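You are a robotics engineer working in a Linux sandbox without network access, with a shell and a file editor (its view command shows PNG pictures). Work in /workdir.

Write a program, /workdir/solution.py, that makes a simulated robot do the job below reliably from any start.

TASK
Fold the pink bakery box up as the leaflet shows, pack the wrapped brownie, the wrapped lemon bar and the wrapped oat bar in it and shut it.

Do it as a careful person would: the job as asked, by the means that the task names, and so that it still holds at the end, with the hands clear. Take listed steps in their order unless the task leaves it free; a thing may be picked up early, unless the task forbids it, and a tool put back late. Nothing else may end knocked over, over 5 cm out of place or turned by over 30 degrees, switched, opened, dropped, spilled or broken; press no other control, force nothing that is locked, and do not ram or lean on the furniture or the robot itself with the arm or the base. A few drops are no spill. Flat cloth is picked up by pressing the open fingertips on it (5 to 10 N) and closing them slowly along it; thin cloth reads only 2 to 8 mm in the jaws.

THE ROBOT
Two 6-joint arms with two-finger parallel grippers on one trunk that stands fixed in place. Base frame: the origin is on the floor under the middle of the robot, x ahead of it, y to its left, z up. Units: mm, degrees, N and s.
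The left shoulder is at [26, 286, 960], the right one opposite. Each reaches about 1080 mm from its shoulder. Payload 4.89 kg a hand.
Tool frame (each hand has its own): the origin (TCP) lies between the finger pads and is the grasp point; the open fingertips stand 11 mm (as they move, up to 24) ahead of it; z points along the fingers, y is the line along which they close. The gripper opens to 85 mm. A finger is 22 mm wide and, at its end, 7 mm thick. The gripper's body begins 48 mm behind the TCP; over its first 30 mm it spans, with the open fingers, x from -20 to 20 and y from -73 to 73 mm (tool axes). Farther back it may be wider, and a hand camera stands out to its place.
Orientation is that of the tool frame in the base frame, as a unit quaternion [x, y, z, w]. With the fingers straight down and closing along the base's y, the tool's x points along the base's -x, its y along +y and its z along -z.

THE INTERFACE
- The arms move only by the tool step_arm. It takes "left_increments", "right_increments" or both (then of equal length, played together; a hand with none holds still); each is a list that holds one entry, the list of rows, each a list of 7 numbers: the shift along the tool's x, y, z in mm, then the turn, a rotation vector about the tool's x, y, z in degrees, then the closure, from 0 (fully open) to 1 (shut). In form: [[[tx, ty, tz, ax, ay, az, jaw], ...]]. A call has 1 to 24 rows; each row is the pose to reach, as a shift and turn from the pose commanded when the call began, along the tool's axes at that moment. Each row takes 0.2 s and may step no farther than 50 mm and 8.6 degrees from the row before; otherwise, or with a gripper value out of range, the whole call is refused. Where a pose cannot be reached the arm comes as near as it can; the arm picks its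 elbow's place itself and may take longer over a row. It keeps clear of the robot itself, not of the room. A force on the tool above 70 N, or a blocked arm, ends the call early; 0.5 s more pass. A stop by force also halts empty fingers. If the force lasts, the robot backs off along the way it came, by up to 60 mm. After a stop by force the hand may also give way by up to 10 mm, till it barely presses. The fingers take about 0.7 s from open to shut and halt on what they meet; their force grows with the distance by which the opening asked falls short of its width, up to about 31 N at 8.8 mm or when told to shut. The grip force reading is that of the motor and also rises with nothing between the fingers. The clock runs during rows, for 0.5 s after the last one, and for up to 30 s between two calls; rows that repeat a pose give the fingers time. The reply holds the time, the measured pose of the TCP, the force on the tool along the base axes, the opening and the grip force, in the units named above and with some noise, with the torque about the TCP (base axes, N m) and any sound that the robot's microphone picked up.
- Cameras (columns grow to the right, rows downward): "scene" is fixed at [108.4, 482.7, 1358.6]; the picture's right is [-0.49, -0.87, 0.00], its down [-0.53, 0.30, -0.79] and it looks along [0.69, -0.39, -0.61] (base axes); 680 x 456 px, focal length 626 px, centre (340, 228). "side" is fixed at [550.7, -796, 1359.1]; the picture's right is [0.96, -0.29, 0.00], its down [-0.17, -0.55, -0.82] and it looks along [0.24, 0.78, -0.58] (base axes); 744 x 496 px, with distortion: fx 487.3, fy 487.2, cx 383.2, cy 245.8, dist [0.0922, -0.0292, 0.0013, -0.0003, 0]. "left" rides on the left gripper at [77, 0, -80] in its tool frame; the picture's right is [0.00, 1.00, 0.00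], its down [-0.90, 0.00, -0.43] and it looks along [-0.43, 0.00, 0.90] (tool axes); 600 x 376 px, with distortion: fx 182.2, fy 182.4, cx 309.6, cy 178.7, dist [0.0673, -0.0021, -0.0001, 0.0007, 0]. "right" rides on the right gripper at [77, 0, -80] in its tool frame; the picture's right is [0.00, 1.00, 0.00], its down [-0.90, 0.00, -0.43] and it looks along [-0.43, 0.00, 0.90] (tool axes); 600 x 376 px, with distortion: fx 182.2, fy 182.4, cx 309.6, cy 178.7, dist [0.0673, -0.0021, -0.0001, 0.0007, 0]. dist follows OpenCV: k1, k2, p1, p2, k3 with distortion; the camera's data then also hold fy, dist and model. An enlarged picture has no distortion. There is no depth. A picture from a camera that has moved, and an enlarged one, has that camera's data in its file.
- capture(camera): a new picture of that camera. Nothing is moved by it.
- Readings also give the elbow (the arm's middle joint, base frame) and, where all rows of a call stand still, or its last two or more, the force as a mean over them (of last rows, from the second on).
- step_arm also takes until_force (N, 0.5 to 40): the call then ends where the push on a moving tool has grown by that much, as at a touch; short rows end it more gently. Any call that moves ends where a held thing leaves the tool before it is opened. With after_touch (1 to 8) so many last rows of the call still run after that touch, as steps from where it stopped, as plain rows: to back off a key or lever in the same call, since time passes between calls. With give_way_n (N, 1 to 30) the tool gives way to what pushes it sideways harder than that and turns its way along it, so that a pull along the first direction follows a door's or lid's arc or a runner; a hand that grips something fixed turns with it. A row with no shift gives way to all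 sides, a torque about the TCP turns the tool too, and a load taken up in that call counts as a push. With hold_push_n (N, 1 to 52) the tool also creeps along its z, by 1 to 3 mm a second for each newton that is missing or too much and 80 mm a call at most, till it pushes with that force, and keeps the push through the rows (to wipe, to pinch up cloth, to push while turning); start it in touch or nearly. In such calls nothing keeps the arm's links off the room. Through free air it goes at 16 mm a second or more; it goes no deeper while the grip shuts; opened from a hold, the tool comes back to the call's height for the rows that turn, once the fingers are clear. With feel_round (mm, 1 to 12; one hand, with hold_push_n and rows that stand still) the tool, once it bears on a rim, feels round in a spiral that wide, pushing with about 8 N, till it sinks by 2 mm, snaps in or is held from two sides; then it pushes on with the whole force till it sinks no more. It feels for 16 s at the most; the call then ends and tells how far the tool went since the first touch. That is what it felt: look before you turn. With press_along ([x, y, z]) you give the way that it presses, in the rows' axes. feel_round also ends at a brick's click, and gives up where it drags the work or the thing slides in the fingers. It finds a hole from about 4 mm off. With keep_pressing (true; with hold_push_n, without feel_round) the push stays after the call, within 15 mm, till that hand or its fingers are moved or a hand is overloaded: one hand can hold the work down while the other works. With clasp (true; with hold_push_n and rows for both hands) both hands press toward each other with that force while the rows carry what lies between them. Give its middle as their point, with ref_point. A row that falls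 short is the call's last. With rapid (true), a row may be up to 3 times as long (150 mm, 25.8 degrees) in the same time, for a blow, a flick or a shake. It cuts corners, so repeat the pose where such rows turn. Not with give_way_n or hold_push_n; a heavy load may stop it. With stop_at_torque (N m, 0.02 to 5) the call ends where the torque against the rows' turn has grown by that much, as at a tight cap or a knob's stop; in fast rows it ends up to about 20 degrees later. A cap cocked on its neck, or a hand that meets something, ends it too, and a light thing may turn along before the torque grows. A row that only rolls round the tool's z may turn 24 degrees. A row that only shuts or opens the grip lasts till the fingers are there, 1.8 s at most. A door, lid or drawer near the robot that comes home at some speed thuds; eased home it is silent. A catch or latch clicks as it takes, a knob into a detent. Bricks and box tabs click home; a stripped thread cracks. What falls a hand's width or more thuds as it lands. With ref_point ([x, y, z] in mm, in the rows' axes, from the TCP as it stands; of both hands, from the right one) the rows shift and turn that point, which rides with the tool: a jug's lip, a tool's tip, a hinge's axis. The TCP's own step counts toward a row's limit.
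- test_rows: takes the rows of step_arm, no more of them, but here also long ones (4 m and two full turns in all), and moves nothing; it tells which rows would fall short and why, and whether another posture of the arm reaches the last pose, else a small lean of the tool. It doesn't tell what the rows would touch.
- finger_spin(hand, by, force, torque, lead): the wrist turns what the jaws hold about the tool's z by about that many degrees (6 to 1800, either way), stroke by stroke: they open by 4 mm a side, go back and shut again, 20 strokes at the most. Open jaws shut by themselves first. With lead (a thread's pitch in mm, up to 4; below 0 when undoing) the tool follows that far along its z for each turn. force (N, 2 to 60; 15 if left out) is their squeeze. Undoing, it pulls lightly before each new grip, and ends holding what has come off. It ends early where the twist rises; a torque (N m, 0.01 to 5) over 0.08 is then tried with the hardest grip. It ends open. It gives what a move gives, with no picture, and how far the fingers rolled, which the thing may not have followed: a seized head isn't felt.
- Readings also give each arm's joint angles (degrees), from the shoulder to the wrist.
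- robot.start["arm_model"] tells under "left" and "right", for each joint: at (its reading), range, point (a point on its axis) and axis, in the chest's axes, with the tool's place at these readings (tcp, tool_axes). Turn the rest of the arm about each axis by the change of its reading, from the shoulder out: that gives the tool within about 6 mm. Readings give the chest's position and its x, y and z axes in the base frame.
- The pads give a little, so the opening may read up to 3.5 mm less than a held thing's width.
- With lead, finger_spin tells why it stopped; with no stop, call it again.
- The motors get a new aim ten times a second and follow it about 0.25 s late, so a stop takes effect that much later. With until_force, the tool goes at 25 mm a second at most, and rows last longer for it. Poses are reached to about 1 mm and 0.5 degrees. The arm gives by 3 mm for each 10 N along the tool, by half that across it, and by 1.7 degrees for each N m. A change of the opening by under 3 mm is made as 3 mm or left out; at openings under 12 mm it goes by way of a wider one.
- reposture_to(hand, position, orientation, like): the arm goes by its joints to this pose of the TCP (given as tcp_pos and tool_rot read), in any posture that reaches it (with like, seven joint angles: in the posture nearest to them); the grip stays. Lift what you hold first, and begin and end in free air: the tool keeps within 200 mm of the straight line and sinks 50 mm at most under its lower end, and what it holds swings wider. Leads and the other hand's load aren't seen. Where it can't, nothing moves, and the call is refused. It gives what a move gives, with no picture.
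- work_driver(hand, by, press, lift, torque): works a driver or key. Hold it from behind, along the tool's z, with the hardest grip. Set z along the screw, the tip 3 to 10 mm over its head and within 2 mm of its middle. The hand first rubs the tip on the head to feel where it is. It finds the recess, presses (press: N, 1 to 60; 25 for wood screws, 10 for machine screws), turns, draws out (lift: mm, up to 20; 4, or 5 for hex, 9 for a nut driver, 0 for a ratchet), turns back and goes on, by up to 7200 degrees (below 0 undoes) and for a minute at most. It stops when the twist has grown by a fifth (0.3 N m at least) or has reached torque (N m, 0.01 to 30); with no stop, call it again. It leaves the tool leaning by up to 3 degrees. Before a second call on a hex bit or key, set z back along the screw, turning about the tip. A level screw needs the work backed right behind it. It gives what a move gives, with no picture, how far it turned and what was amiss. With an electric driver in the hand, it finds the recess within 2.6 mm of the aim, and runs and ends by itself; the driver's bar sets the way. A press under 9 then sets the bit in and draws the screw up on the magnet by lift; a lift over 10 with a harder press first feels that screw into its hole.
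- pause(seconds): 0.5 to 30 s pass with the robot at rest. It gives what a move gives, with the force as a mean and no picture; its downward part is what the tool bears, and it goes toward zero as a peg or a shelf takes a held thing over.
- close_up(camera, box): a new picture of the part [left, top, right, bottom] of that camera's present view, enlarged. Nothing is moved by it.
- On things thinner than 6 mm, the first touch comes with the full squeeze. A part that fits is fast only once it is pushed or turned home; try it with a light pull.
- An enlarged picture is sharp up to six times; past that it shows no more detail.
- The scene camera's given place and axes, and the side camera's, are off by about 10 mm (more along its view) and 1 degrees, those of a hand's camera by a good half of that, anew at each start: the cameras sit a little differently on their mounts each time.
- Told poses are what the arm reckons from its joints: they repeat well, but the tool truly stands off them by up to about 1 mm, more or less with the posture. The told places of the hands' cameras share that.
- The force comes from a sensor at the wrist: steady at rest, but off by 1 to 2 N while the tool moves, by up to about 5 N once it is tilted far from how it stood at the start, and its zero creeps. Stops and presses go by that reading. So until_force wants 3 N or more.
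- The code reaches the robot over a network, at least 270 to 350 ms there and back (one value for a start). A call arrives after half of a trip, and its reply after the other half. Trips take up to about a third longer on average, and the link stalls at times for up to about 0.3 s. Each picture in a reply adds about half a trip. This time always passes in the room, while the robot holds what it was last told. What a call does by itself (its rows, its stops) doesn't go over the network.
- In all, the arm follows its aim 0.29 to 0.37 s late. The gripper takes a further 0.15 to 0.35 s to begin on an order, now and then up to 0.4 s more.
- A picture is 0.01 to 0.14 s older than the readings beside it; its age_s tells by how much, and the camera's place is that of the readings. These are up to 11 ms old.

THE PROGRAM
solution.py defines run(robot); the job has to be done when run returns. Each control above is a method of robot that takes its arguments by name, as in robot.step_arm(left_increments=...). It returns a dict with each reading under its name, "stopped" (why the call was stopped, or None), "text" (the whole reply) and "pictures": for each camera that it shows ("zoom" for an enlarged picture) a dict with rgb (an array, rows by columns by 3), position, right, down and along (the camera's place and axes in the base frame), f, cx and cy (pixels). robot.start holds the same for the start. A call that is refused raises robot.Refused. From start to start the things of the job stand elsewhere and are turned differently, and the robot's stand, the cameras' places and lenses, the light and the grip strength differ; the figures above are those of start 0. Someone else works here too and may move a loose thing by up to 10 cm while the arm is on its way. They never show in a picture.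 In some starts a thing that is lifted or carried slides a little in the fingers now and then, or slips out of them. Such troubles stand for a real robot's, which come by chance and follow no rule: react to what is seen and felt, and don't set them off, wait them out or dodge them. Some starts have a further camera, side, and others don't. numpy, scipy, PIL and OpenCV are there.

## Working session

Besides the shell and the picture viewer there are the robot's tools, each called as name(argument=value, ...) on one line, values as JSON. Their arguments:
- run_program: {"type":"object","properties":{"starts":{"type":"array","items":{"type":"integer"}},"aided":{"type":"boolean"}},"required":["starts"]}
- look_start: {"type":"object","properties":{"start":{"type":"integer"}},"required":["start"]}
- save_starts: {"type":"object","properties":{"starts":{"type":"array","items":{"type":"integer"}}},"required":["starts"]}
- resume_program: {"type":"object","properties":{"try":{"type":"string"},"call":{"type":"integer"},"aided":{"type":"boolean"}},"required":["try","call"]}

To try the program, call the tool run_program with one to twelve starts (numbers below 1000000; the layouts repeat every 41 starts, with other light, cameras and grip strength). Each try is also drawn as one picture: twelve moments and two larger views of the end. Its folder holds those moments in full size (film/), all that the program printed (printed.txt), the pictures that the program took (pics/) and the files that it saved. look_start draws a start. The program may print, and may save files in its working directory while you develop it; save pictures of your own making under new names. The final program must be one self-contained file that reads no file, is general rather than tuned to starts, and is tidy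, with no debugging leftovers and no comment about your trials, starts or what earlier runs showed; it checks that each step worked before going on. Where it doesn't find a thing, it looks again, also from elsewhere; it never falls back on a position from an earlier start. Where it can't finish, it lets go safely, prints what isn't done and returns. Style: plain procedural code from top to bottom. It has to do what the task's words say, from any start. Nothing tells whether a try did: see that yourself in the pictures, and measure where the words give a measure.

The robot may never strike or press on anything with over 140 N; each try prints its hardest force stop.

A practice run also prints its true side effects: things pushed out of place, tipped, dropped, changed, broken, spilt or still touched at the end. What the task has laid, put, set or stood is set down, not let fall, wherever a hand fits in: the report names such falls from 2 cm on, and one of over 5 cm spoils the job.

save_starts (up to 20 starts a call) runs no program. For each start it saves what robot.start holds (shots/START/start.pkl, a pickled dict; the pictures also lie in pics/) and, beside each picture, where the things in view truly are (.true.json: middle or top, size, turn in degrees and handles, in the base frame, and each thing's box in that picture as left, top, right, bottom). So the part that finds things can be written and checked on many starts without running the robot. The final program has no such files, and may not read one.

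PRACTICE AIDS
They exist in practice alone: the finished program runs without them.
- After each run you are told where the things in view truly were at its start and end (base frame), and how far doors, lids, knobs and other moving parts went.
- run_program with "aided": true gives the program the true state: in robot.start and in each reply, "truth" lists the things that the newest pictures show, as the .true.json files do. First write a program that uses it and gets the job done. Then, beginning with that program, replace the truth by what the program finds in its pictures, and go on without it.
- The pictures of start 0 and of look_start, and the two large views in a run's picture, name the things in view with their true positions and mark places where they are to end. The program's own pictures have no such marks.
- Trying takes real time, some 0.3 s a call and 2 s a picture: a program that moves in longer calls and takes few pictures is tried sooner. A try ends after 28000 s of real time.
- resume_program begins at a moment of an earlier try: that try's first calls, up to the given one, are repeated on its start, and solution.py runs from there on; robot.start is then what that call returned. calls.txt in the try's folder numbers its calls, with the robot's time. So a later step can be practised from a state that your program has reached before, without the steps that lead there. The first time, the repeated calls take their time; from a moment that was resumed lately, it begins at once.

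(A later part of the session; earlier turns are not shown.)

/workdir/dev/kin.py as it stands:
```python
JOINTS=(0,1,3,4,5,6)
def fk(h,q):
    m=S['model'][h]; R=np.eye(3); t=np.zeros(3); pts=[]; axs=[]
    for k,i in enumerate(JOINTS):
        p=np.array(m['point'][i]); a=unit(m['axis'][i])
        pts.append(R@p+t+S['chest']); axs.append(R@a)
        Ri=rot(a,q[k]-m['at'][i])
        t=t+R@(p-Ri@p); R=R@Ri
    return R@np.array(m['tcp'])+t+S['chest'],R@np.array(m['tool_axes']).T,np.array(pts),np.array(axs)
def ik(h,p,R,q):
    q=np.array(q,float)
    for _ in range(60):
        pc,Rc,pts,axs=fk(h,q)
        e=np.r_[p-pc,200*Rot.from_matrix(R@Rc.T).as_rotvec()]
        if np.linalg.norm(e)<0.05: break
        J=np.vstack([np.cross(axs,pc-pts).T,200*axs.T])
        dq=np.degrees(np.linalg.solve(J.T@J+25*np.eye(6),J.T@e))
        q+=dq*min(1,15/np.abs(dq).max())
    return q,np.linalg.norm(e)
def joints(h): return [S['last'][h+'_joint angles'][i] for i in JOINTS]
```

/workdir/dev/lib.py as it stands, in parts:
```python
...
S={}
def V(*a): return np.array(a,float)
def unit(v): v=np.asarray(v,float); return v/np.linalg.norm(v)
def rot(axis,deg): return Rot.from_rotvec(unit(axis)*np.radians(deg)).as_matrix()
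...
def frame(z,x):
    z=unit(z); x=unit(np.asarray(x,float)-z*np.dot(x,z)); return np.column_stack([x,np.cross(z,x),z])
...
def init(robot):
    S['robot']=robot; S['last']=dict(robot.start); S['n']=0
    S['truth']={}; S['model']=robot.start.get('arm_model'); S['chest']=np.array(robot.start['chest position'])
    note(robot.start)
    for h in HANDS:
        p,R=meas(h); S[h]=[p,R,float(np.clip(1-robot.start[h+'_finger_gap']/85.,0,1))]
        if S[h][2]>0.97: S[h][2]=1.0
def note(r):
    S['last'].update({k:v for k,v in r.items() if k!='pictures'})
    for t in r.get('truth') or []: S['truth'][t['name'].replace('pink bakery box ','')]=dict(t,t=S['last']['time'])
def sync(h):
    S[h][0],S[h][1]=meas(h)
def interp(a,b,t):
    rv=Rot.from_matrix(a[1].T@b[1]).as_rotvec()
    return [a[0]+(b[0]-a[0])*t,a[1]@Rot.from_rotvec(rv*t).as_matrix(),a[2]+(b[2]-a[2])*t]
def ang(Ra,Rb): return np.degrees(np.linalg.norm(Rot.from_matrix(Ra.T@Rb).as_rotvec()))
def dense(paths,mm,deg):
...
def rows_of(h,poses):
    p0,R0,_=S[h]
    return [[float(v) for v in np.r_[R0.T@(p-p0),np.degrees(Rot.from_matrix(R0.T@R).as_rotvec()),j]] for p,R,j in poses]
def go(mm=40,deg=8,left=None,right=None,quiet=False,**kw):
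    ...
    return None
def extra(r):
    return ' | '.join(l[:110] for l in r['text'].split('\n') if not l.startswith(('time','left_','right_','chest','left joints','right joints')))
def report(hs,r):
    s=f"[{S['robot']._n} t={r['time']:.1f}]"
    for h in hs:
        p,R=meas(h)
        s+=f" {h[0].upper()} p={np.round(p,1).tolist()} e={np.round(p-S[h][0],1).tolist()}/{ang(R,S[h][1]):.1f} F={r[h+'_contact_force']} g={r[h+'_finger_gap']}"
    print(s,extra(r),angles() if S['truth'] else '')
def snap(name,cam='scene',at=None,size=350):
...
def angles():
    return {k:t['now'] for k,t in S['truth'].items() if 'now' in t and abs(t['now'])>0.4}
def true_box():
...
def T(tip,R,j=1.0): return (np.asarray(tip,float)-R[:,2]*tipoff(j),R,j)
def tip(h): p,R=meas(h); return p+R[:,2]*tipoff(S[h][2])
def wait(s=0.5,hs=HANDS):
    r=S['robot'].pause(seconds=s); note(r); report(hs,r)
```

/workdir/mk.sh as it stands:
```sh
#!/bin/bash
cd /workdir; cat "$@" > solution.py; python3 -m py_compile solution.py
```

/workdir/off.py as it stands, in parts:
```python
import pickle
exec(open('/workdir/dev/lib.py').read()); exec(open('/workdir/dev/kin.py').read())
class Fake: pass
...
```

View /workdir/pics/m.png

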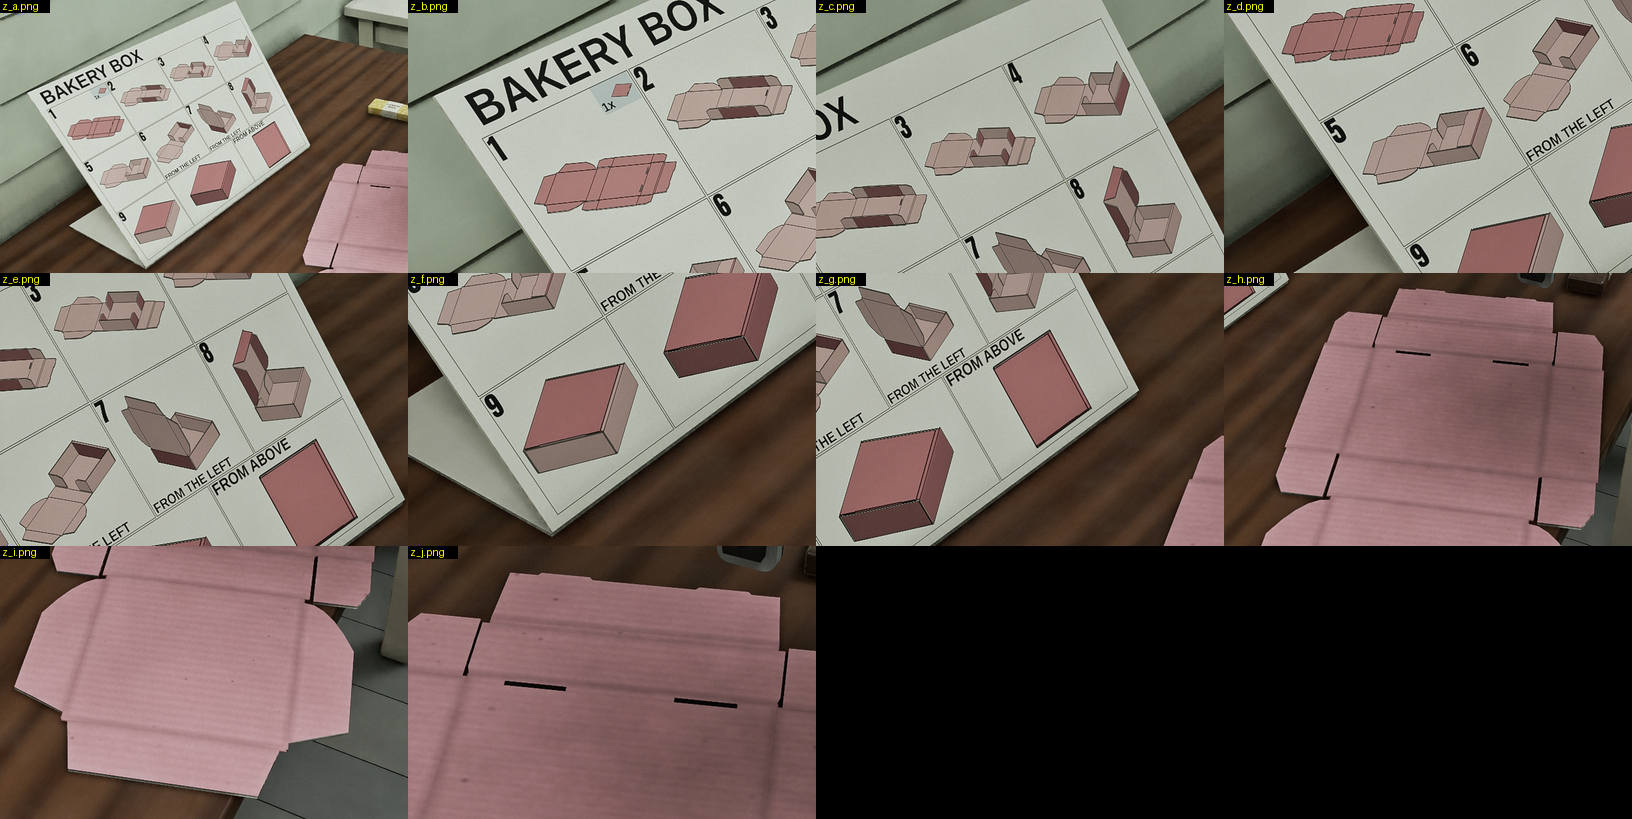

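```bash
cd /workdir; python3 - <<'E'
import re
s=open('dev/lib.py').read()
a=s.index('def go('); b=s.index('def extra(')
s=s[:a]+'''def go(paths,mm=40,deg=8,quiet=False,**kw):
    d=dense(paths,mm,deg); n=len(next(iter(d.values()))); i=0; again=0
    while i<n:
        args={h+'_increments':[rows_of(h,d[h][i:i+24])] for h in d}
        r=S['robot'].step_arm(**args,**kw); note(r); S['reply']=r
        for h in d: S[h]=list(d[h][i:i+24][-1])
        if not quiet or r['stopped']: report(d,r)
        short='out of reach' in r['text'] or 'approached' in r['text']
        if r['stopped'] or short or 'hold_push_n' in kw or 'give_way_n' in kw:
            for h in d: sync(h)
        if short: raise RuntimeError('short: '+extra(r))
        if r['stopped'] and 'passed its limit' in r['text']: raise RuntimeError('force: '+extra(r))
        if r['stopped'] and 'left the tool' in r['text'] and again<6:
            again+=1
            k=i+int(np.argmin([sum(np.linalg.norm(d[h][m][0]-S[h][0])+ang(d[h][m][1],S[h][1]) for h in d) for m in range(i,min(n,i+24))]))
            d=dense({h:d[h][k:] for h in d},mm,deg); n=len(next(iter(d.values()))); i=0
            continue
        if r['stopped']: return r['stopped']
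        i+=24
    return None
'''+s[b:]
s=s.replace('''f" {h[0].upper()} p={np.round(p,1).tolist()} e={np.round(p-S[h][0],1).tolist()}/{ang(R,S[h][1]):.1f} F={r[h+'_contact_force']} g={r[h+'_finger_gap']}"''',
 '''f" {h[0].upper()} tip={np.round(local(tip(h)),1).tolist()} e={np.round(p-S[h][0],1).tolist()}/{ang(R,S[h][1]):.1f} F={r[h+'_contact_force']} g={r[h+'_finger_gap']}"''')
s=s.replace('''    return {k:t['now'] for k,t in S['truth'].items() if 'now' in t and abs(t['now'])>0.4}''',
'''    o={k:t['now'] for k,t in S['truth'].items() if 'now' in t and abs(t['now']-S.setdefault('told',{}).get(k,0))>0.6}
    S['told'].update(o)
    return ' '.join(''.join(w[0] for w in k.split()).upper()+f'={v:.0f}' for k,v in o.items())''')
s+='''
def local(p): return S['B'].T@(p-S['c']) if 'B' in S else p
def world(*p): return S['c']+S['B']@V(*p).ravel()
def set_box(c,vdir):
    vdir=unit(V(vdir[0],vdir[1],0)); u=np.cross(vdir,Z)*S['m']
    S['c']=V(c[0],c[1],740); S['B']=np.column_stack([u,vdir,Z])
def truth_box():
    T_=S['truth']; b=T_['pink bakery box']; c=V(*b['centre'])
    if 'm' not in S:
        S['m']=1 if 'lid' not in T_ or T_['lid']['pivot'][1]>c[1] else -1
        S['F'],S['K']=('right','left') if S['m']>0 else ('left','right')
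    a=np.radians(b['yaw']); d=V(-np.sin(a),np.cos(a),0)
    if d[1]*S['m']<0: d=-d
    set_box(c,d); print('box',b['centre'],b['yaw'],b['tilt'])
def jaw(gap): return float(np.clip(1-gap/85.,0,1))
def pose(p,z,x,gap,pad=None):
    """fingertips' middle (or the edge of the pad that faces `pad`) at p; box axes"""
    R=frame(S['B']@z,S['B']@x); q=world(p)
    if pad is not None: q=q+R[:,1]*np.sign(R[:,1]@S['B']@pad)*gap/2
    return T(q,R,jaw(gap))
def lean(toward,deg): return -Z*np.cos(np.radians(deg))-unit(toward)*np.sin(np.radians(deg))
def rise(h,z,**kw):
    p,R,j=S[h]; return go({h:[(V(p[0],p[1],max(p[2],740+z)),R,j)]},quiet=True,**kw)
'''
open('dev/lib.py','w').write(s)
E
cat > dev/st.py <<'E'
U,W=X,Y
def own(h): return -W if h==S['F'] else W
def travel(h,q,z=130):
    rise(h,z)
    top=(V(q[0][0],q[0][1],max(q[0][2],740+z)),q[1],q[2])
    go({h:[top,q]},quiet=True)
def hold(h,u,v,tilt=30,gap=45,n=35):
    z=lean(own(h),tilt)
    travel(h,pose(V(u,v,20),z,own(h),gap))
    go({h:[pose(V(u,v,8),z,own(h),gap)]},mm=6,quiet=True)
    go({h:[(None,None,None)]*6},hold_push_n=n,keep_pressing=True,press_along=list(S[h][1].T@-Z))
def park(h):
    travel(h,pose(own(h)*330+V(-60,0,200),-Z,own(h),45),150)
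def drag(c,vdir):
    F,K=S['F'],S['K']
    spots={F:V(0,-30,0),K:V(0,210,0)}
    at=lambda h,z: pose(spots[h]+Z*z,-Z,own(h),70)
    for h in spots: rise(h,130)
    go({h:[at(h,130),at(h,6)] for h in spots},quiet=True)
    go({h:[(None,None,None)]*5 for h in spots},hold_push_n=12)
    zs={h:S[h][0][2] for h in spots}
    set_box(c,vdir)
    end={h:at(h,0) for h in spots}
    for h in spots: end[h][0][2]=zs[h]
    go({h:[end[h],end[h]] for h in spots},mm=8,deg=2.5,hold_push_n=12)
    go({h:[(S[h][0]+Z*40,None,None)] for h in spots},mm=20,quiet=True)
def arc(hinge,out,r,a):
    a=np.radians(a)
    return hinge+(out*np.cos(a)+Z*np.sin(a))*r+(out*np.sin(a)-Z*np.cos(a))*1.5
def pry(h,hinge,out,length,cam,load=6,end=50,steps=None):
    z=lean(out,6); gap=45
    at=lambda p: pose(p,z,cam,gap,-out)
    edge=hinge+out*length-Z*1.5
    travel(h,at(edge+out*7+Z*8),90)
    go({h:[at(edge+out*7-Z*2.5)]},mm=1.5,until_force=3.5)
    dz=local(tip(h))[2]-gap/2*np.sin(np.radians(6))
    print('floor',dz)
    go({h:[at(edge+out*7+Z*(dz+0.3))]},quiet=True)
    go({h:[at(edge-out*6+Z*(dz+0.3))]},mm=1.2,until_force=4)
    off=(local(tip(h))-edge)@out+gap/2
    print('edge',off)
    shift=out*off+Z*(dz+0.3)
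    go({h:[at(edge+shift-out*load)]*3},mm=2)
    for lo,hi in steps or [(0,end)]:
        go({h:[at(arc(hinge+shift,out,length-load,a)) for a in np.arange(lo+2.5,hi+1,2.5)]})
    go({h:[at(arc(hinge+shift,out,length+10,end))]},mm=5)
def push_over(h,hinge,out,length,cam,start,end,r=42,rest=3):
    gap=45
    at=lambda p: pose(p,lean(out,6),cam,gap,-out)
    go({h:[at(hinge+out*(length+10)+Z*40),at(hinge+out*(length+10)+Z*4)]},mm=20,quiet=True)
E
cat > dev/r.py <<'E'
def run(robot):
    init(robot); truth_box(); F,K=S['F'],S['K']
    drag(V(700,-100,740),Y)
    snap('drag','side',world(0,0,0),600); truth_box()
    hold(K,15,30)
    pry(F,V(-91.4,-10,1.5),-U,53.3,-W,steps=[(0,10),(10,20),(20,35),(35,50)])
    snap('near','side',world(-60,0,20),300); truth_box()
    rise(F,100)
    pry(F,V(91.4,-10,1.5),U,53.3,-W,steps=[(0,10),(10,20),(20,35),(35,50)])
    snap('far','side',world(60,0,20),300); truth_box()
E
./mk.sh dev/lib.py dev/kin.py dev/st.py dev/r.py
```

```text
(no output)
```

run_program(starts=[14], aided=true)

```text
start 14: the program ran to its end; ended at 70 s after 37 calls; force stops 0; side effects: bake box is still touched; picture: runs/013_start14/film.png
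truly, at the start (base frame, mm): pink bakery box middle [758.0, -124.0, 741.0], turned 4.0 degrees; wrapped brownie middle [796.0, -482.0, 749.0], turned -5.0 degrees; pink bakery box inside top [758.0, -122.0, 743.0], turned 4.0 degrees; wrapped lemon bar middle [932.0, -378.0, 749.0], turned 97.0 degrees; wrapped oat bar middle [790.0, 288.0, 749.0], turned 134.0 degrees; pink bakery box left lid wing middle [633.0, 92.0, 741.0], turned to 0.0 degrees (shut 90.0, open 0.0); pink bakery box lid middle [741.0, 97.0, 741.0], turned to 0.0 degrees (shut 90.0, open 0.0); pink bakery box left back ear middle [632.0, -21.0, 741.0], turned to 0.0 degrees (shut 90.0, open 0.0); pink bakery box lid flap middle [733.0, 200.0, 741.0], turned to 0.0 degrees (shut 90.0, open 0.0); pink bakery box back wall middle [749.0, -11.0, 741.0], turned to -0.0 degrees (shut 90.0, open 0.0); pink bakery box left front ear middle [649.0, -245.0, 741.0], turned to -0.0 degrees (shut 90.0, open 0.0); pink bakery box right lid wing middle [848.0, 108.0, 741.0], turned to 0.0 degrees (shut 90.0, open 0.0); pink bakery box inner wall middle [772.0, -296.0, 741.0], turned to -0.0 degrees (shut 90.0, open 0.0); pink bakery box left side middle [640.0, -133.0, 741.0], turned to 0.0 degrees (shut 90.0, open 0.0); pink bakery box wall top middle [769.0, -267.0, 741.0], turned to -0.0 degrees (shut 90.0, open 0.0); pink bakery box right back ear middle [867.0, -3.0, 741.0], turned to 0.0 degrees (shut 90.0, open 0.0)
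truly, at the end (base frame, mm): pink bakery box middle [718.0, -104.0, 741.0], turned 2.0 degrees; wrapped brownie middle [796.0, -482.0, 749.0], turned -5.0 degrees; pink bakery box inside top [718.0, -103.0, 743.0], turned 2.0 degrees; wrapped lemon bar middle [932.0, -378.0, 749.0], turned 97.0 degrees; wrapped oat bar middle [790.0, 288.0, 749.0], turned 134.0 degrees; pink bakery box right side middle [834.0, -101.0, 750.0], turned to 19.6 degrees (shut 90.0, open 0.0); pink bakery box back wall middle [714.0, 9.0, 742.0], turned to 0.0 degrees (shut 90.0, open 0.0); pink bakery box right front ear middle [838.0, -213.0, 750.0], turned to 0.0 degrees (shut 90.0, open 0.0); pink bakery box right back ear middle [830.0, 12.0, 750.0], turned to 0.0 degrees (shut 90.0, open 0.0); pink bakery box left side middle [601.0, -108.0, 750.0], turned to 19.1 degrees (shut 90.0, open 0.0); pink bakery box left back ear middle [598.0, 4.0, 750.0], turned to 0.0 degrees (shut 90.0, open 0.0); pink bakery box front wall middle [721.0, -218.0, 742.0], turned to 0.0 degrees (shut 90.0, open 0.0); pink bakery box lid middle [711.0, 117.0, 742.0], turned to -0.0 degrees (shut 90.0, open 0.0); pink bakery box wall top middle [722.0, -247.0, 742.0], turned to -0.0 degrees (shut 90.0, open 0.0); pink bakery box left front ear middle [605.0, -221.0, 750.0], turned to 0.0 degrees (shut 90.0, open 0.0); pink bakery box right lid wing middle [818.0, 124.0, 742.0], turned to 0.1 degrees (shut 90.0, open 0.0)
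truly, parts that move: pink bakery box left lid wing turns from 90 (shut) to 0 (open) degrees: 0 at the start, 0 to 0.1 on the way, 0.1 at the end; pink bakery box lid turns from 90 (shut) to 0 (open) degrees: 0 at the start, 0 to 0 on the way, -0 at the end; pink bakery box left back ear turns from 90 (shut) to 0 (open) degrees: 0 at the start, 0 to 0 on the way, 0 at the end; pink bakery box lid flap turns from 90 (shut) to 0 (open) degrees: 0 at the start, 0 to 0 on the way, 0 at the end; pink bakery box back wall turns from 90 (shut) to 0 (open) degrees: -0 at the start, -0 to -0 on the way, 0 at the end; pink bakery box left front ear turns from 90 (shut) to 0 (open) degrees: -0 at the start, -0 to -0 on the way, 0 at the end; pink bakery box right lid wing turns from 90 (shut) to 0 (open) degrees: 0 at the start, 0 to 0.1 on the way, 0.1 at the end; pink bakery box inner wall turns from 90 (shut) to 0 (open) degrees: -0 at the start, -0 to -0 on the way, -0 at the end
3, -4.3]/0.3 F=[-2.5, 1.8, 11.8] g=71.5  
[6 t=12.1] R tip=[2.0, -30.6, 1.8] e=[1.7, -0.6, 0.0]/1.1 F=[5.1, -1.3, 11.2] g=71.2 L tip=[2.2, 208.6, 1.3] e=[1.8, -1.4, -0.4]/1.3 F=[4.1, -2.1, 12.6] g=71.2  
[7 t=13.3] R tip=[-0.2, -30.0, 34.6] e=[-1.9, 0.6, -7.2]/0.9 F=[-0.6, -0.5, -0.1] g=69.6 L tip=[0.3, 210.1, 34.3] e=[-1.6, 1.5, -7.0]/1.0 F=[-0.1, 0.2, 0.0] g=69.6 stopped in row 2 (right hand): the held thing left the tool; the commanded pose is now the measured one 
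box [715.0, -104.0, 742.0] 2.0 0
[13 t=23.5] L tip=[15.2, 29.2, 7.0] e=[0.3, -0.6, -1.1]/0.8 F=[-5.8, 2.2, 34.6] g=47.2  
[16 t=30.0] R tip=[-129.6, -10.0, 0.0] e=[-0.3, -0.0, 0.2]/0.1 F=[-0.4, 0.4, 0.8] g=45.6  
floor -2.3498664848243003
[18 t=34.1] R tip=[-120.9, -9.9, 0.3] e=[-4.6, -0.1, -0.0]/0.2 F=[-2.6, 1.5, -0.2] g=45.6 stopped in row 11 (right hand): the force on the tool changed by as much as was asked; the commanded pose now  
edge -1.2500557460670052
[19 t=36.1] R tip=[-117.9, -10.5, 0.3] e=[-2.7, -0.6, -0.0]/0.4 F=[-10.8, -2.2, -0.5] g=46.7  
[20 t=37.9] R tip=[-117.5, -10.7, 7.3] e=[-2.8, -0.7, -1.2]/0.4 F=[-8.0, 0.6, -1.5] g=46.4  LS=8
[21 t=39.8] R tip=[-115.6, -10.6, 14.2] e=[-2.8, -0.6, -2.4]/0.3 F=[-8.5, -1.3, -2.5] g=46.7  LS=16
[22 t=41.9] R tip=[-110.1, -10.6, 27.8] e=[-2.6, -0.6, 0.1]/0.3 F=[-9.1, -1.6, -0.3] g=46.7  LS=32
[23 t=44.2] R tip=[-102.0, -10.6, 37.9] e=[-2.5, -0.7, 0.8]/0.5 F=[-9.7, -1.8, 4.1] g=46.7  LS=46
[24 t=45.9] R tip=[-109.2, -10.4, 49.5] e=[0.3, -0.3, 0.2]/0.2 F=[0.2, 0.2, -0.3] g=45.6  LS=19
box [718.0, -104.0, 741.0] 2.0 0
[29 t=54.0] R tip=[129.7, -9.7, 2.0] e=[0.2, 0.3, 2.2]/0.5 F=[0.4, 0.6, 2.8] g=45.1  
floor -0.3689888748769441
[31 t=58.1] R tip=[122.0, -10.3, 3.1] e=[5.6, -0.0, 0.8]/0.4 F=[2.7, 0.2, 0.0] g=45.6 stopped in row 10 (right hand): the force on the tool changed by as much as was asked; the commanded pose now  
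edge -0.1588852709389812
[32 t=60.0] R tip=[120.3, -10.2, 4.1] e=[3.9, -0.0, 1.8]/0.6 F=[12.2, -0.2, 0.8] g=47.2  RS=2
[33 t=61.8] R tip=[119.2, -10.5, 11.7] e=[3.3, -0.3, 1.2]/0.5 F=[12.4, -0.4, -1.4] g=47.2  RS=10
[34 t=63.6] R tip=[117.2, -10.6, 18.7] e=[3.3, -0.5, 0.2]/0.3 F=[10.7, -0.9, -1.6] g=46.7  RS=18
[35 t=65.8] R tip=[111.2, -10.5, 31.0] e=[2.6, -0.3, 1.3]/0.4 F=[8.5, -1.6, -0.2] g=46.7  RS=33
[36 t=67.9] R tip=[103.1, -10.5, 41.2] e=[2.6, -0.3, 2.1]/0.4 F=[8.3, -1.6, 1.8] g=46.4  RS=47
[37 t=69.7] R tip=[110.3, -9.7, 50.8] e=[-0.3, 0.3, -0.5]/0.3 F=[0.3, -0.5, -0.2] g=45.6  RS=20
box [718.0, -104.0, 741.0] 2.0 0
```

```bash
cd /workdir; python3 - <<'E'
s=open('dev/st.py').read()
s=s[:s.index('def push_over')]
s+='''def push_over(h,hinge,out,length,cam,start,end,under=10,rest=3,gap=45):
    z=lean(out,6)
    at=lambda p: pose(p,z,cam,gap,-out)
    def tip_at(a): return arc(hinge,out,length,a)+z*under if a<84 else arc(hinge,out,length-under,a)
    first=tip_at(start)+out*10; first[2]=max(first[2],4)
    go({h:[at(first+out*6+Z*45),at(first+out*6),at(first)]},mm=20,quiet=True)
    go({h:[at(np.maximum(tip_at(a),V(-999,-999,4))) for a in np.arange(start,end-9,5)]})
    go({h:[at(tip_at(a)) for a in np.arange(end-10,end+0.1,2)]})
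    wait(rest,[h])
    go({h:[at(tip_at(a)) for a in np.arange(end,84,-12)]+[at(tip_at(85)+out*22),at(tip_at(85)+out*22+Z*45)]},mm=20)
def ear(h,su,sv,end=150,r=45,depth=33,gap=7,rest=3):
    hinge=V(su*91.4,sv*83.2,depth)
    def at(a,g,du=0,dz=0):
        d=sv*W*np.cos(np.radians(a))-su*U*np.sin(np.radians(a))
        return pose(hinge+d*r+V(su*du,0,dz),-Z,-d,g)
    rise(h,110)
    mid=at(90,45,0,80); go({h:[(at(0,45,9,80)[0],mid[1],mid[2]),at(0,45,9,80),at(0,45,9)]},quiet=True)
    go({h:[at(0,gap,9)]*4+[at(0,gap)]},mm=4)
    for lo,hi in ((0,90),(90,end)):
        go({h:[at(a,gap) for a in np.arange(lo+7.5,hi+1,7.5)]})
    wait(rest,[h])
    go({h:[at(a,gap) for a in np.arange(end,89,-7.5)]+[at(90,24)]*3+[at(90,24,0,70)]},mm=20)
    go({h:[at(150,24,0,80)]},quiet=True)
'''
open('dev/st.py','w').write(s)
E
cat > dev/r.py <<'E'
def run(robot):
    init(robot); S['m']=1; S['F'],S['K']=F,K='right','left'; truth_box()
    print(S['model']['right']['range'])
    push_over(F,V(91.4,-30,1.5),U,53.3,-W,19,138,rest=3)
    snap('far','side',world(0,0,20),400); truth_box()
    rise(F,100)
    go({F:[pose(V(-160,-30,100),lean(-U,6),-W,45,U)]},quiet=True)
    push_over(F,V(-91.4,-30,1.5),-U,53.3,-W,19,138,rest=20)
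    snap('near','side',world(0,0,20),400); truth_box()
    ear(F,-1,-1)
    snap('ear1','side',world(0,-50,20),300); truth_box()
    ear(F,1,-1,gap=0)
    snap('ear2','side',world(0,-50,20),300); truth_box()
E
./mk.sh dev/lib.py dev/kin.py dev/st.py dev/r.py; tail -3 runs/013_start14/calls.txt | cut -c1-200
```

```text
35 67.9 s step_arm
36 69.7 s step_arm
37 70.1 s close_up
```

resume_program(try="013_start14", call=37, aided=true)

```text
start 14: the program crashed; ended at 161 s after 27 calls; force stops 0; side effects: bake box is still touched; picture: runs/014_start14/film.png
truly, at the start (base frame, mm): pink bakery box middle [758.0, -124.0, 741.0], turned 4.0 degrees; wrapped brownie middle [796.0, -482.0, 749.0], turned -5.0 degrees; pink bakery box inside top [758.0, -122.0, 743.0], turned 4.0 degrees; wrapped lemon bar middle [932.0, -378.0, 749.0], turned 97.0 degrees; wrapped oat bar middle [790.0, 288.0, 749.0], turned 134.0 degrees; pink bakery box left lid wing middle [633.0, 92.0, 741.0], turned to 0.0 degrees (shut 90.0, open 0.0); pink bakery box lid middle [741.0, 97.0, 741.0], turned to 0.0 degrees (shut 90.0, open 0.0); pink bakery box left back ear middle [632.0, -21.0, 741.0], turned to 0.0 degrees (shut 90.0, open 0.0); pink bakery box lid flap middle [733.0, 200.0, 741.0], turned to 0.0 degrees (shut 90.0, open 0.0); pink bakery box back wall middle [749.0, -11.0, 741.0], turned to -0.0 degrees (shut 90.0, open 0.0); pink bakery box left front ear middle [649.0, -245.0, 741.0], turned to -0.0 degrees (shut 90.0, open 0.0); pink bakery box right lid wing middle [848.0, 108.0, 741.0], turned to 0.0 degrees (shut 90.0, open 0.0); pink bakery box inner wall middle [772.0, -296.0, 741.0], turned to -0.0 degrees (shut 90.0, open 0.0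); pink bakery box left side middle [640.0, -133.0, 741.0], turned to 0.0 degrees (shut 90.0, open 0.0); pink bakery box wall top middle [769.0, -267.0, 741.0], turned to -0.0 degrees (shut 90.0, open 0.0); pink bakery box right back ear middle [867.0, -3.0, 741.0], turned to 0.0 degrees (shut 90.0, open 0.0)
truly, at the end (base frame, mm): pink bakery box middle [718.0, -104.0, 741.0], turned 1.0 degrees; wrapped brownie middle [796.0, -482.0, 749.0], turned -5.0 degrees; pink bakery box inside top [718.0, -103.0, 743.0], turned 1.0 degrees; wrapped lemon bar middle [932.0, -378.0, 749.0], turned 97.0 degrees; wrapped oat bar middle [790.0, 288.0, 749.0], turned 134.0 degrees; pink bakery box back wall middle [716.0, 9.0, 741.0], turned to 0.0 degrees (shut 90.0, open 0.0); pink bakery box right side middle [820.0, -102.0, 766.0], turned to 67.4 degrees (shut 90.0, open 0.0); pink bakery box right front ear middle [822.0, -215.0, 766.0], turned to 0.0 degrees (shut 90.0, open 0.0); pink bakery box right back ear middle [818.0, 10.0, 766.0], turned to 0.0 degrees (shut 90.0, open 0.0); pink bakery box left side middle [622.0, -106.0, 768.0], turned to 79.0 degrees (shut 90.0, open 0.0); pink bakery box left back ear middle [619.0, 6.0, 768.0], turned to 0.0 degrees (shut 90.0, open 0.0); pink bakery box left front ear middle [652.0, -192.0, 773.0], turned to 83.3 degrees (shut 90.0, open 0.0); pink bakery box front wall middle [721.0, -218.0, 742.0], turned to 0.0 degrees (shut 90.0, open 0.0); pink bakery box wall top middle [721.0, -248.0, 742.0], turned to -0.0 degrees (shut 90.0, open 0.0); pink bakery box inner wall middle [722.0, -277.0, 742.0], turned to -0.0 degrees (shut 90.0, open 0.0); pink bakery box lid middle [714.0, 117.0, 741.0], turned to -0.0 degrees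 (shut 90.0, open 0.0)
truly, parts that move: pink bakery box left lid wing turns from 90 (shut) to 0 (open) degrees: 0 at the start, 0 to 0.1 on the way, 0.1 at the end; pink bakery box lid turns from 90 (shut) to 0 (open) degrees: 0 at the start, 0 to 0 on the way, -0 at the end; pink bakery box left back ear turns from 90 (shut) to 0 (open) degrees: 0 at the start, 0 to 0 on the way, 0 at the end; pink bakery box lid flap turns from 90 (shut) to 0 (open) degrees: 0 at the start, 0 to 0 on the way, 0 at the end; pink bakery box back wall turns from 90 (shut) to 0 (open) degrees: -0 at the start, -0 to -0 on the way, 0 at the end; pink bakery box left front ear turns from 90 (shut) to 0 (open) degrees: -0 at the start, -0 to 145 on the way, 83.3 at the end; pink bakery box right lid wing turns from 90 (shut) to 0 (open) degrees: 0 at the start, 0 to 0.1 on the way, 0.1 at the end; pink bakery box inner wall turns from 90 (shut) to 0 (open) degrees: -0 at the start, -0 to -0 on the way, -0 at the end
box [718.0, -104.0, 741.0] 2.0 0
[[-170.0, 170.0], [-95.0, 112.0], [0.0, 0.0], [2.0, 164.0], [-66.0, 273.0], [-170.0, 170.0], [-175.0, 175.0]]
[3 t=78.0] R tip=[50.1, -29.8, 44.9] e=[3.7, 0.2, 4.3]/1.0 F=[11.2, 2.2, 3.8] g=47.2  RS=113 LS=19
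[4 t=80.7] R tip=[46.5, -30.2, 43.1] e=[7.8, -0.0, 9.3]/2.1 F=[20.1, 1.0, 10.5] g=48.3  RS=116
[5 t=84.6] R tip=[46.1, -30.5, 43.1] e=[7.5, -0.2, 9.3]/2.0 F=[19.1, 0.3, 11.0] g=48.3  
[6 t=87.5] R tip=[95.8, -30.2, 92.6] e=[-0.5, -0.3, 0.7]/0.3 F=[-0.1, 0.7, -0.2] g=45.6  RS=67
box [717.0, -104.0, 741.0] 1.0 0
[12 t=100.0] R tip=[-46.8, -29.3, 42.4] e=[-0.7, 0.6, 1.8]/0.4 F=[-2.1, 1.9, 3.4] g=46.1  LS=119
[13 t=102.2] R tip=[-38.2, -29.4, 36.4] e=[-0.3, 0.6, 2.5]/0.4 F=[-1.3, 1.4, 3.5] g=45.6  LS=132
[14 t=123.0] R tip=[-38.0, -29.4, 36.3] e=[-0.1, 0.6, 2.4]/0.4 F=[-1.0, 1.6, 3.1] g=45.6  
[15 t=126.0] R tip=[-96.8, -29.7, 91.6] e=[-0.5, 0.3, -0.3]/0.4 F=[0.4, 0.6, -1.0] g=45.6  LS=79
box [718.0, -104.0, 741.0] 1.0 0
[20 t=137.5] R tip=[-92.5, -127.9, 33.4] e=[-1.2, 0.3, 0.4]/0.2 F=[-0.6, 0.3, -0.4] g=7.2  LS=82 LFE=5
[21 t=140.8] R tip=[-46.6, -82.7, 33.3] e=[-0.2, 0.5, 0.3]/0.1 F=[0.0, -0.4, 0.0] g=7.2  LS=88 LFE=89
[22 t=143.4] R tip=[-69.3, -43.6, 33.1] e=[-0.5, 0.7, 0.1]/0.5 F=[-0.2, -0.4, -1.4] g=7.2  LS=80 LFE=145
[23 t=147.2] R tip=[-69.1, -43.7, 33.2] e=[-0.3, 0.6, 0.2]/0.5 F=[0.0, 0.0, -0.9] g=7.2  
[24 t=152.0] R tip=[-46.9, -83.1, 103.4] e=[-0.6, 0.1, 0.4]/0.3 F=[0.3, 0.3, -0.2] g=24.0  LS=79 LFE=83
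box [718.0, -104.0, 741.0] 1.0 0
Traceback (most recent call last):
  File "solution.py", line 235, in run
    ear(F,1,-1,gap=0)
    ~~~^^^^^^^^^^^^^^
  File "solution.py", line 217, in ear
    mid=at(90,45,0,80); go({h:[(at(0,45,9,80)[0],mid[1],mid[2]),at(0,45,9,80),at(0,45,9)]},quiet=True)
                        ~~^^^^^^^^^^^^^^^^^^^^^^^^^^^^^^^^^^^^^^^^^^^^^^^^^^^^^^^^^^^^^^^^^^^^^^^^^^^^
  File "solution.py", line 62, in go
    if short: raise RuntimeError('short: '+extra(r))
              ^^^^^^^^^^^^^^^^^^^^^^^^^^^^^^^^^^^^^^
RuntimeError: short: right hand out of reach, approached as far as the arm can: row 16 (row 16: joint 6 at its end (1 is at the sho
```

```bash
cd /workdir; python3 - <<'E'
s=open('dev/st.py').read()
a=s.index('def travel'); b=s.index('def hold')
s=s[:a]+'''def azimuth(R): return np.degrees(np.arctan2(-R[1,0],-R[0,0]))
def travel(h,q,z=130):
    p,R,j=S[h]
    up=V(p[0],p[1],max(p[2],740+z)); over=V(q[0][0],q[0][1],max(q[0][2],740+z))
    way=[(up,R,j),(over,q[1],q[2]),q]
    if abs(azimuth(R)-azimuth(q[1]))>100:
        way.insert(1,((up+over)/2,rot(Z,(azimuth(R)+azimuth(q[1]))/2)@frame(-Z,-X),q[2]))
    go({h:way},quiet=True)
'''+s[b:]
a=s.index('def ear(')
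s=s[:a]+'''def ear(h,su,sv,end=155,r=45,depth=33,gap=7,rest=4):
    hinge=V(su*91.4,sv*83.2,depth)
    def at(a,g,du=0,dz=0):
        d=sv*W*np.cos(np.radians(a))-su*U*np.sin(np.radians(a))
        return pose(hinge+d*r+V(su*du,0,dz),-Z,su*d,g)
    travel(h,at(0,45,9),110)
    go({h:[at(0,gap,9)]*4+[at(0,gap)]+[at(a,gap) for a in np.linspace(0,end,21)]},mm=7)
    wait(rest,[h])
    go({h:[at(a,gap) for a in np.linspace(end,90,10)]+[at(90,24)]*3+[at(90,24,0,70)]},mm=20)
def front_wall(h):
    hinge=V(0,-86.6,1.5); out=-W; cam=-U
    pry(h,hinge,out,109.4,cam,load=3,end=35,steps=[(0,15),(15,35)])
    snap('pry','side',world(0,-80,20),400)
    z=lean(out,6); at=lambda p: pose(p,z,cam,45,W)
    tip_at=lambda a: arc(hinge,out,109.4,a)+z*12
    first=tip_at(10)+out*12; first[2]=4
    go({h:[at(first+Z*70),at(first)]},mm=20,quiet=True)
    go({h:[at(np.maximum(tip_at(a),V(-999,-999,4))) for a in np.arange(10,61,5)]})
    go({h:[at(np.maximum(tip_at(a),V(-999,-999,4))) for a in np.arange(60,96,5)]})
    snap('up','side',world(0,-80,40),300)
    go({h:[at(tip_at(a)) for a in np.arange(90,34,-8)]+[at(tip_at(35)+out*15),at(tip_at(35)+out*15+Z*70)]},mm=20)
    snap('rel','side',world(0,-80,40),300)
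def roll_over(h):
    hinge=V(0,-86.6,1.5); out=-W; cam=-U
    at=lambda p,g: pose(p,-Z,cam,g,-W)
    raise_=[arc(hinge,out,109.4,a)-Z*14-W*9 for a in np.arange(35,91,5)]
    travel(h,at(raise_[0]-W*8,56),130)
    go({h:[at(p,56) for p in raise_]})
    def tip_at(f,r=38):
        f=np.radians(f)
        return V(0,-86.6+6.7*np.sin(f/2)+r*np.sin(f)-1.5*np.cos(f)-6*max(0,np.cos(f)),54.5+6.7*np.cos(f/2)+r*np.cos(f)+1.5*np.sin(f))
    def q(f):
        p=tip_at(f); return at(p,p[1]+89+np.interp(f,[90,125],[12,0]) if f>90 else 56)
    for lo,hi in ((0,50),(50,90),(90,130),(130,160),(160,180)):
        go({h:[q(f) for f in np.arange(lo+5,hi+1,5)]})
        if hi in (90,130): snap(f'roll{hi}','side',world(0,-80,40),250)
    go({h:[pose(V(0,-83.3,14),-Z,cam,0)]*6})
    go({h:[pose(V(0,-83.3,14),-Z,cam,30)]*4+[pose(V(0,-83.3,110),-Z,cam,30)]},mm=25)
'''
open('dev/st.py','w').write(s)
E
cat > dev/r.py <<'E'
def run(robot):
    init(robot); S['m']=1; S['F'],S['K']=F,K='right','left'; truth_box()
    rise(F,120)
    hold(K,-20,30)
    push_over(F,V(91.4,-30,1.5),U,53.3,-W,19,142,rest=10)
    hold(K,20,30)
    travel(F,pose(V(-160,-30,100),lean(-U,6),-W,45,U))
    push_over(F,V(-91.4,-30,1.5),-U,53.3,-W,19,142,rest=10)
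    snap('sides','side',world(0,0,20),400); truth_box()
    hold(F,0,-115); 
    ear(K,-1,1); ear(K,1,1)
    hold(K,0,125)
    ear(F,-1,-1); ear(F,1,-1)
    snap('ears','side',world(0,0,20),400); truth_box()
    park(F); hold(K,0,20)
    front_wall(F)
    roll_over(F)
    snap('end','side',world(0,-50,20),300); truth_box()
E
./mk.sh dev/lib.py dev/kin.py dev/st.py dev/r.py
```

```text
(no output)
```

resume_program(try="013_start14", call=37, aided=true)

```text
start 14: the program ran to its end; ended at 320 s after 84 calls; force stops 0; side effects: bake box is still touched; picture: runs/015_start14/film.png
truly, at the start (base frame, mm): pink bakery box middle [758.0, -124.0, 741.0], turned 4.0 degrees; wrapped brownie middle [796.0, -482.0, 749.0], turned -5.0 degrees; pink bakery box inside top [758.0, -122.0, 743.0], turned 4.0 degrees; wrapped lemon bar middle [932.0, -378.0, 749.0], turned 97.0 degrees; wrapped oat bar middle [790.0, 288.0, 749.0], turned 134.0 degrees; pink bakery box left lid wing middle [633.0, 92.0, 741.0], turned to 0.0 degrees (shut 90.0, open 0.0); pink bakery box lid middle [741.0, 97.0, 741.0], turned to 0.0 degrees (shut 90.0, open 0.0); pink bakery box left back ear middle [632.0, -21.0, 741.0], turned to 0.0 degrees (shut 90.0, open 0.0); pink bakery box lid flap middle [733.0, 200.0, 741.0], turned to 0.0 degrees (shut 90.0, open 0.0); pink bakery box back wall middle [749.0, -11.0, 741.0], turned to -0.0 degrees (shut 90.0, open 0.0); pink bakery box left front ear middle [649.0, -245.0, 741.0], turned to -0.0 degrees (shut 90.0, open 0.0); pink bakery box right lid wing middle [848.0, 108.0, 741.0], turned to 0.0 degrees (shut 90.0, open 0.0); pink bakery box inner wall middle [772.0, -296.0, 741.0], turned to -0.0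 degrees (shut 90.0, open 0.0); pink bakery box left side middle [640.0, -133.0, 741.0], turned to 0.0 degrees (shut 90.0, open 0.0); pink bakery box wall top middle [769.0, -267.0, 741.0], turned to -0.0 degrees (shut 90.0, open 0.0); pink bakery box right back ear middle [867.0, -3.0, 741.0], turned to 0.0 degrees (shut 90.0, open 0.0)
truly, at the end (base frame, mm): pink bakery box middle [720.0, -104.0, 741.0], turned 2.0 degrees; wrapped brownie middle [796.0, -482.0, 749.0], turned -5.0 degrees; pink bakery box inside top [720.0, -102.0, 743.0], turned 2.0 degrees; wrapped lemon bar middle [932.0, -378.0, 749.0], turned 97.0 degrees; wrapped oat bar middle [790.0, 288.0, 749.0], turned 134.0 degrees; pink bakery box left back ear middle [651.0, -22.0, 772.0], turned to 86.8 degrees (shut 90.0, open 0.0); pink bakery box back wall middle [716.0, 9.0, 741.0], turned to 0.0 degrees (shut 90.0, open 0.0); pink bakery box right back ear middle [784.0, -16.0, 772.0], turned to 86.4 degrees (shut 90.0, open 0.0); pink bakery box left side middle [625.0, -107.0, 768.0], turned to 81.7 degrees (shut 90.0, open 0.0); pink bakery box right side middle [816.0, -100.0, 768.0], turned to 80.9 degrees (shut 90.0, open 0.0); pink bakery box left front ear middle [657.0, -189.0, 772.0], turned to 90.5 degrees (shut 90.0, open 0.0); pink bakery box right front ear middle [790.0, -186.0, 772.0], turned to 86.7 degrees (shut 90.0, open 0.0); pink bakery box front wall middle [724.0, -217.0, 742.0], turned to 0.1 degrees (shut 90.0, open 0.0); pink bakery box wall top middle [725.0, -247.0, 742.0], turned to -0.3 degrees (shut 90.0, open 0.0); pink bakery box inner wall middle [727.0, -276.0, 742.0], turned to 0.1 degrees (shut 90.0, open 0.0); pink bakery box lid middle [712.0, 117.0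, 742.0], turned to -0.0 degrees (shut 90.0, open 0.0)
truly, parts that move: pink bakery box left lid wing turns from 90 (shut) to 0 (open) degrees: 0 at the start, 0 to 0 on the way, 0 at the end; pink bakery box lid turns from 90 (shut) to 0 (open) degrees: 0 at the start, 0 to 0.7 on the way, -0 at the end; pink bakery box left back ear turns from 90 (shut) to 0 (open) degrees: 0 at the start, -4.6 to 149.2 on the way, 86.8 at the end; pink bakery box lid flap turns from 90 (shut) to 0 (open) degrees: 0 at the start, 0 to 0 on the way, 0 at the end; pink bakery box back wall turns from 90 (shut) to 0 (open) degrees: -0 at the start, -0.4 to -0 on the way, 0 at the end; pink bakery box left front ear turns from 90 (shut) to 0 (open) degrees: -0 at the start, -4.6 to 154.7 on the way, 90.5 at the end; pink bakery box right lid wing turns from 90 (shut) to 0 (open) degrees: 0 at the start, 0 to 0.1 on the way, 0.1 at the end; pink bakery box inner wall turns from 90 (shut) to 0 (open) degrees: -0 at the start, -0 to 5.8 on the way, 0.1 at the end
 -1.1] g=6.1  RS=85 RFE=128
[50 t=240.6] R tip=[71.7, -41.2, 31.6] e=[-0.6, 1.4, -1.4]/0.5 F=[-0.3, 2.7, -1.4] g=7.2  RS=83 RFE=149
[51 t=245.4] R tip=[71.8, -41.3, 31.7] e=[-0.5, 1.3, -1.3]/0.5 F=[-1.1, 3.7, -1.8] g=7.2  
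[52 t=250.2] R tip=[46.3, -83.0, 102.2] e=[-0.2, 0.2, -0.8]/0.2 F=[0.0, 0.9, -0.2] g=24.0  RS=81 RFE=87
box [719.0, -104.0, 742.0] 2.0 0
[55 t=256.1] L tip=[0.6, 123.7, 86.5] e=[-3.0, 103.7, 66.5]/0.1 F=[1.4, -1.2, 0.9] g=44.8 stopped in row 3 (left hand): the held thing left the tool; the commanded pose is now the measured one L=0
[58 t=263.0] L tip=[0.5, 20.3, 7.0] e=[0.6, 0.6, -1.1]/0.7 F=[-3.3, 0.6, 35.5] g=46.7  
[60 t=269.3] R tip=[0.5, -180.6, 2.3] e=[0.4, 0.1, 2.5]/0.4 F=[0.4, 0.2, 0.9] g=44.8 stopped in row 7 (right hand): the force on the tool changed by as much as was asked; the commanded pose now l 
floor -0.06062994533948185
[62 t=272.9] R tip=[-0.0, -175.0, 2.3] e=[0.2, -7.2, -0.3]/0.3 F=[-0.1, -1.8, -1.0] g=45.1 stopped in row 8 (right hand): the force on the tool changed by as much as was asked; the commanded pose now l 
edge 1.4769988951273092
[63 t=274.6] R tip=[0.1, -174.3, 2.7] e=[0.3, -2.3, 0.1]/0.3 F=[-1.0, -6.3, -0.3] g=46.1  
[64 t=276.8] R tip=[0.2, -169.9, 30.5] e=[0.3, -1.1, 0.3]/0.3 F=[1.1, -5.0, -0.6] g=45.6  FW=9 WT=6 IW=6
[65 t=279.4] R tip=[-0.1, -154.0, 64.2] e=[-0.0, -0.4, 0.3]/0.4 F=[0.8, 1.1, -0.6] g=44.8  FW=0 WT=-0 IW=0
[66 t=281.0] R tip=[0.7, -164.0, 71.6] e=[0.8, 0.2, 0.3]/0.6 F=[0.4, 0.9, -0.7] g=44.8  
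[69 t=286.8] R tip=[0.4, -119.2, 86.3] e=[0.5, -0.4, 0.4]/0.4 F=[0.7, 0.0, -0.1] g=44.8  
[70 t=289.4] R tip=[0.5, -55.3, 101.8] e=[0.6, -0.5, 0.8]/0.4 F=[0.0, 0.4, -0.3] g=44.8  
[72 t=293.7] R tip=[0.5, -168.6, 123.2] e=[0.5, -0.3, -0.2]/0.4 F=[0.2, 1.0, -0.8] g=44.8  
[75 t=299.8] R tip=[0.5, -124.7, 97.6] e=[0.4, 0.3, 0.7]/0.4 F=[0.1, 0.5, -0.6] g=56.0  
[76 t=302.8] R tip=[0.9, -87.2, 86.6] e=[0.8, 0.2, 0.5]/0.4 F=[0.0, 0.0, -0.1] g=56.0  
[77 t=305.4] R tip=[0.2, -71.4, 61.7] e=[0.2, 0.3, 1.0]/0.4 F=[-0.7, 0.5, -0.1] g=56.0  
[79 t=309.4] R tip=[0.3, -69.1, 34.8] e=[0.5, 0.4, 0.7]/0.7 F=[0.1, 1.0, 0.0] g=37.6  
[81 t=312.3] R tip=[1.0, -76.4, 21.8] e=[1.0, 0.7, 1.4]/0.6 F=[-0.1, 0.6, 0.0] g=23.7  
[82 t=314.0] R tip=[0.3, -83.1, 17.3] e=[0.3, 0.3, 0.8]/0.6 F=[0.7, 0.2, 0.9] g=10.4  
[83 t=316.2] R tip=[0.1, -82.4, 15.1] e=[0.1, 0.7, 1.1]/0.5 F=[-0.4, 1.3, -0.2] g=0.0  
[84 t=319.3] R tip=[0.6, -83.6, 111.2] e=[0.6, -0.5, 1.2]/0.5 F=[-0.3, 0.6, -0.5] g=30.1  
box [720.0, -104.0, 741.0] 2.0 0
```

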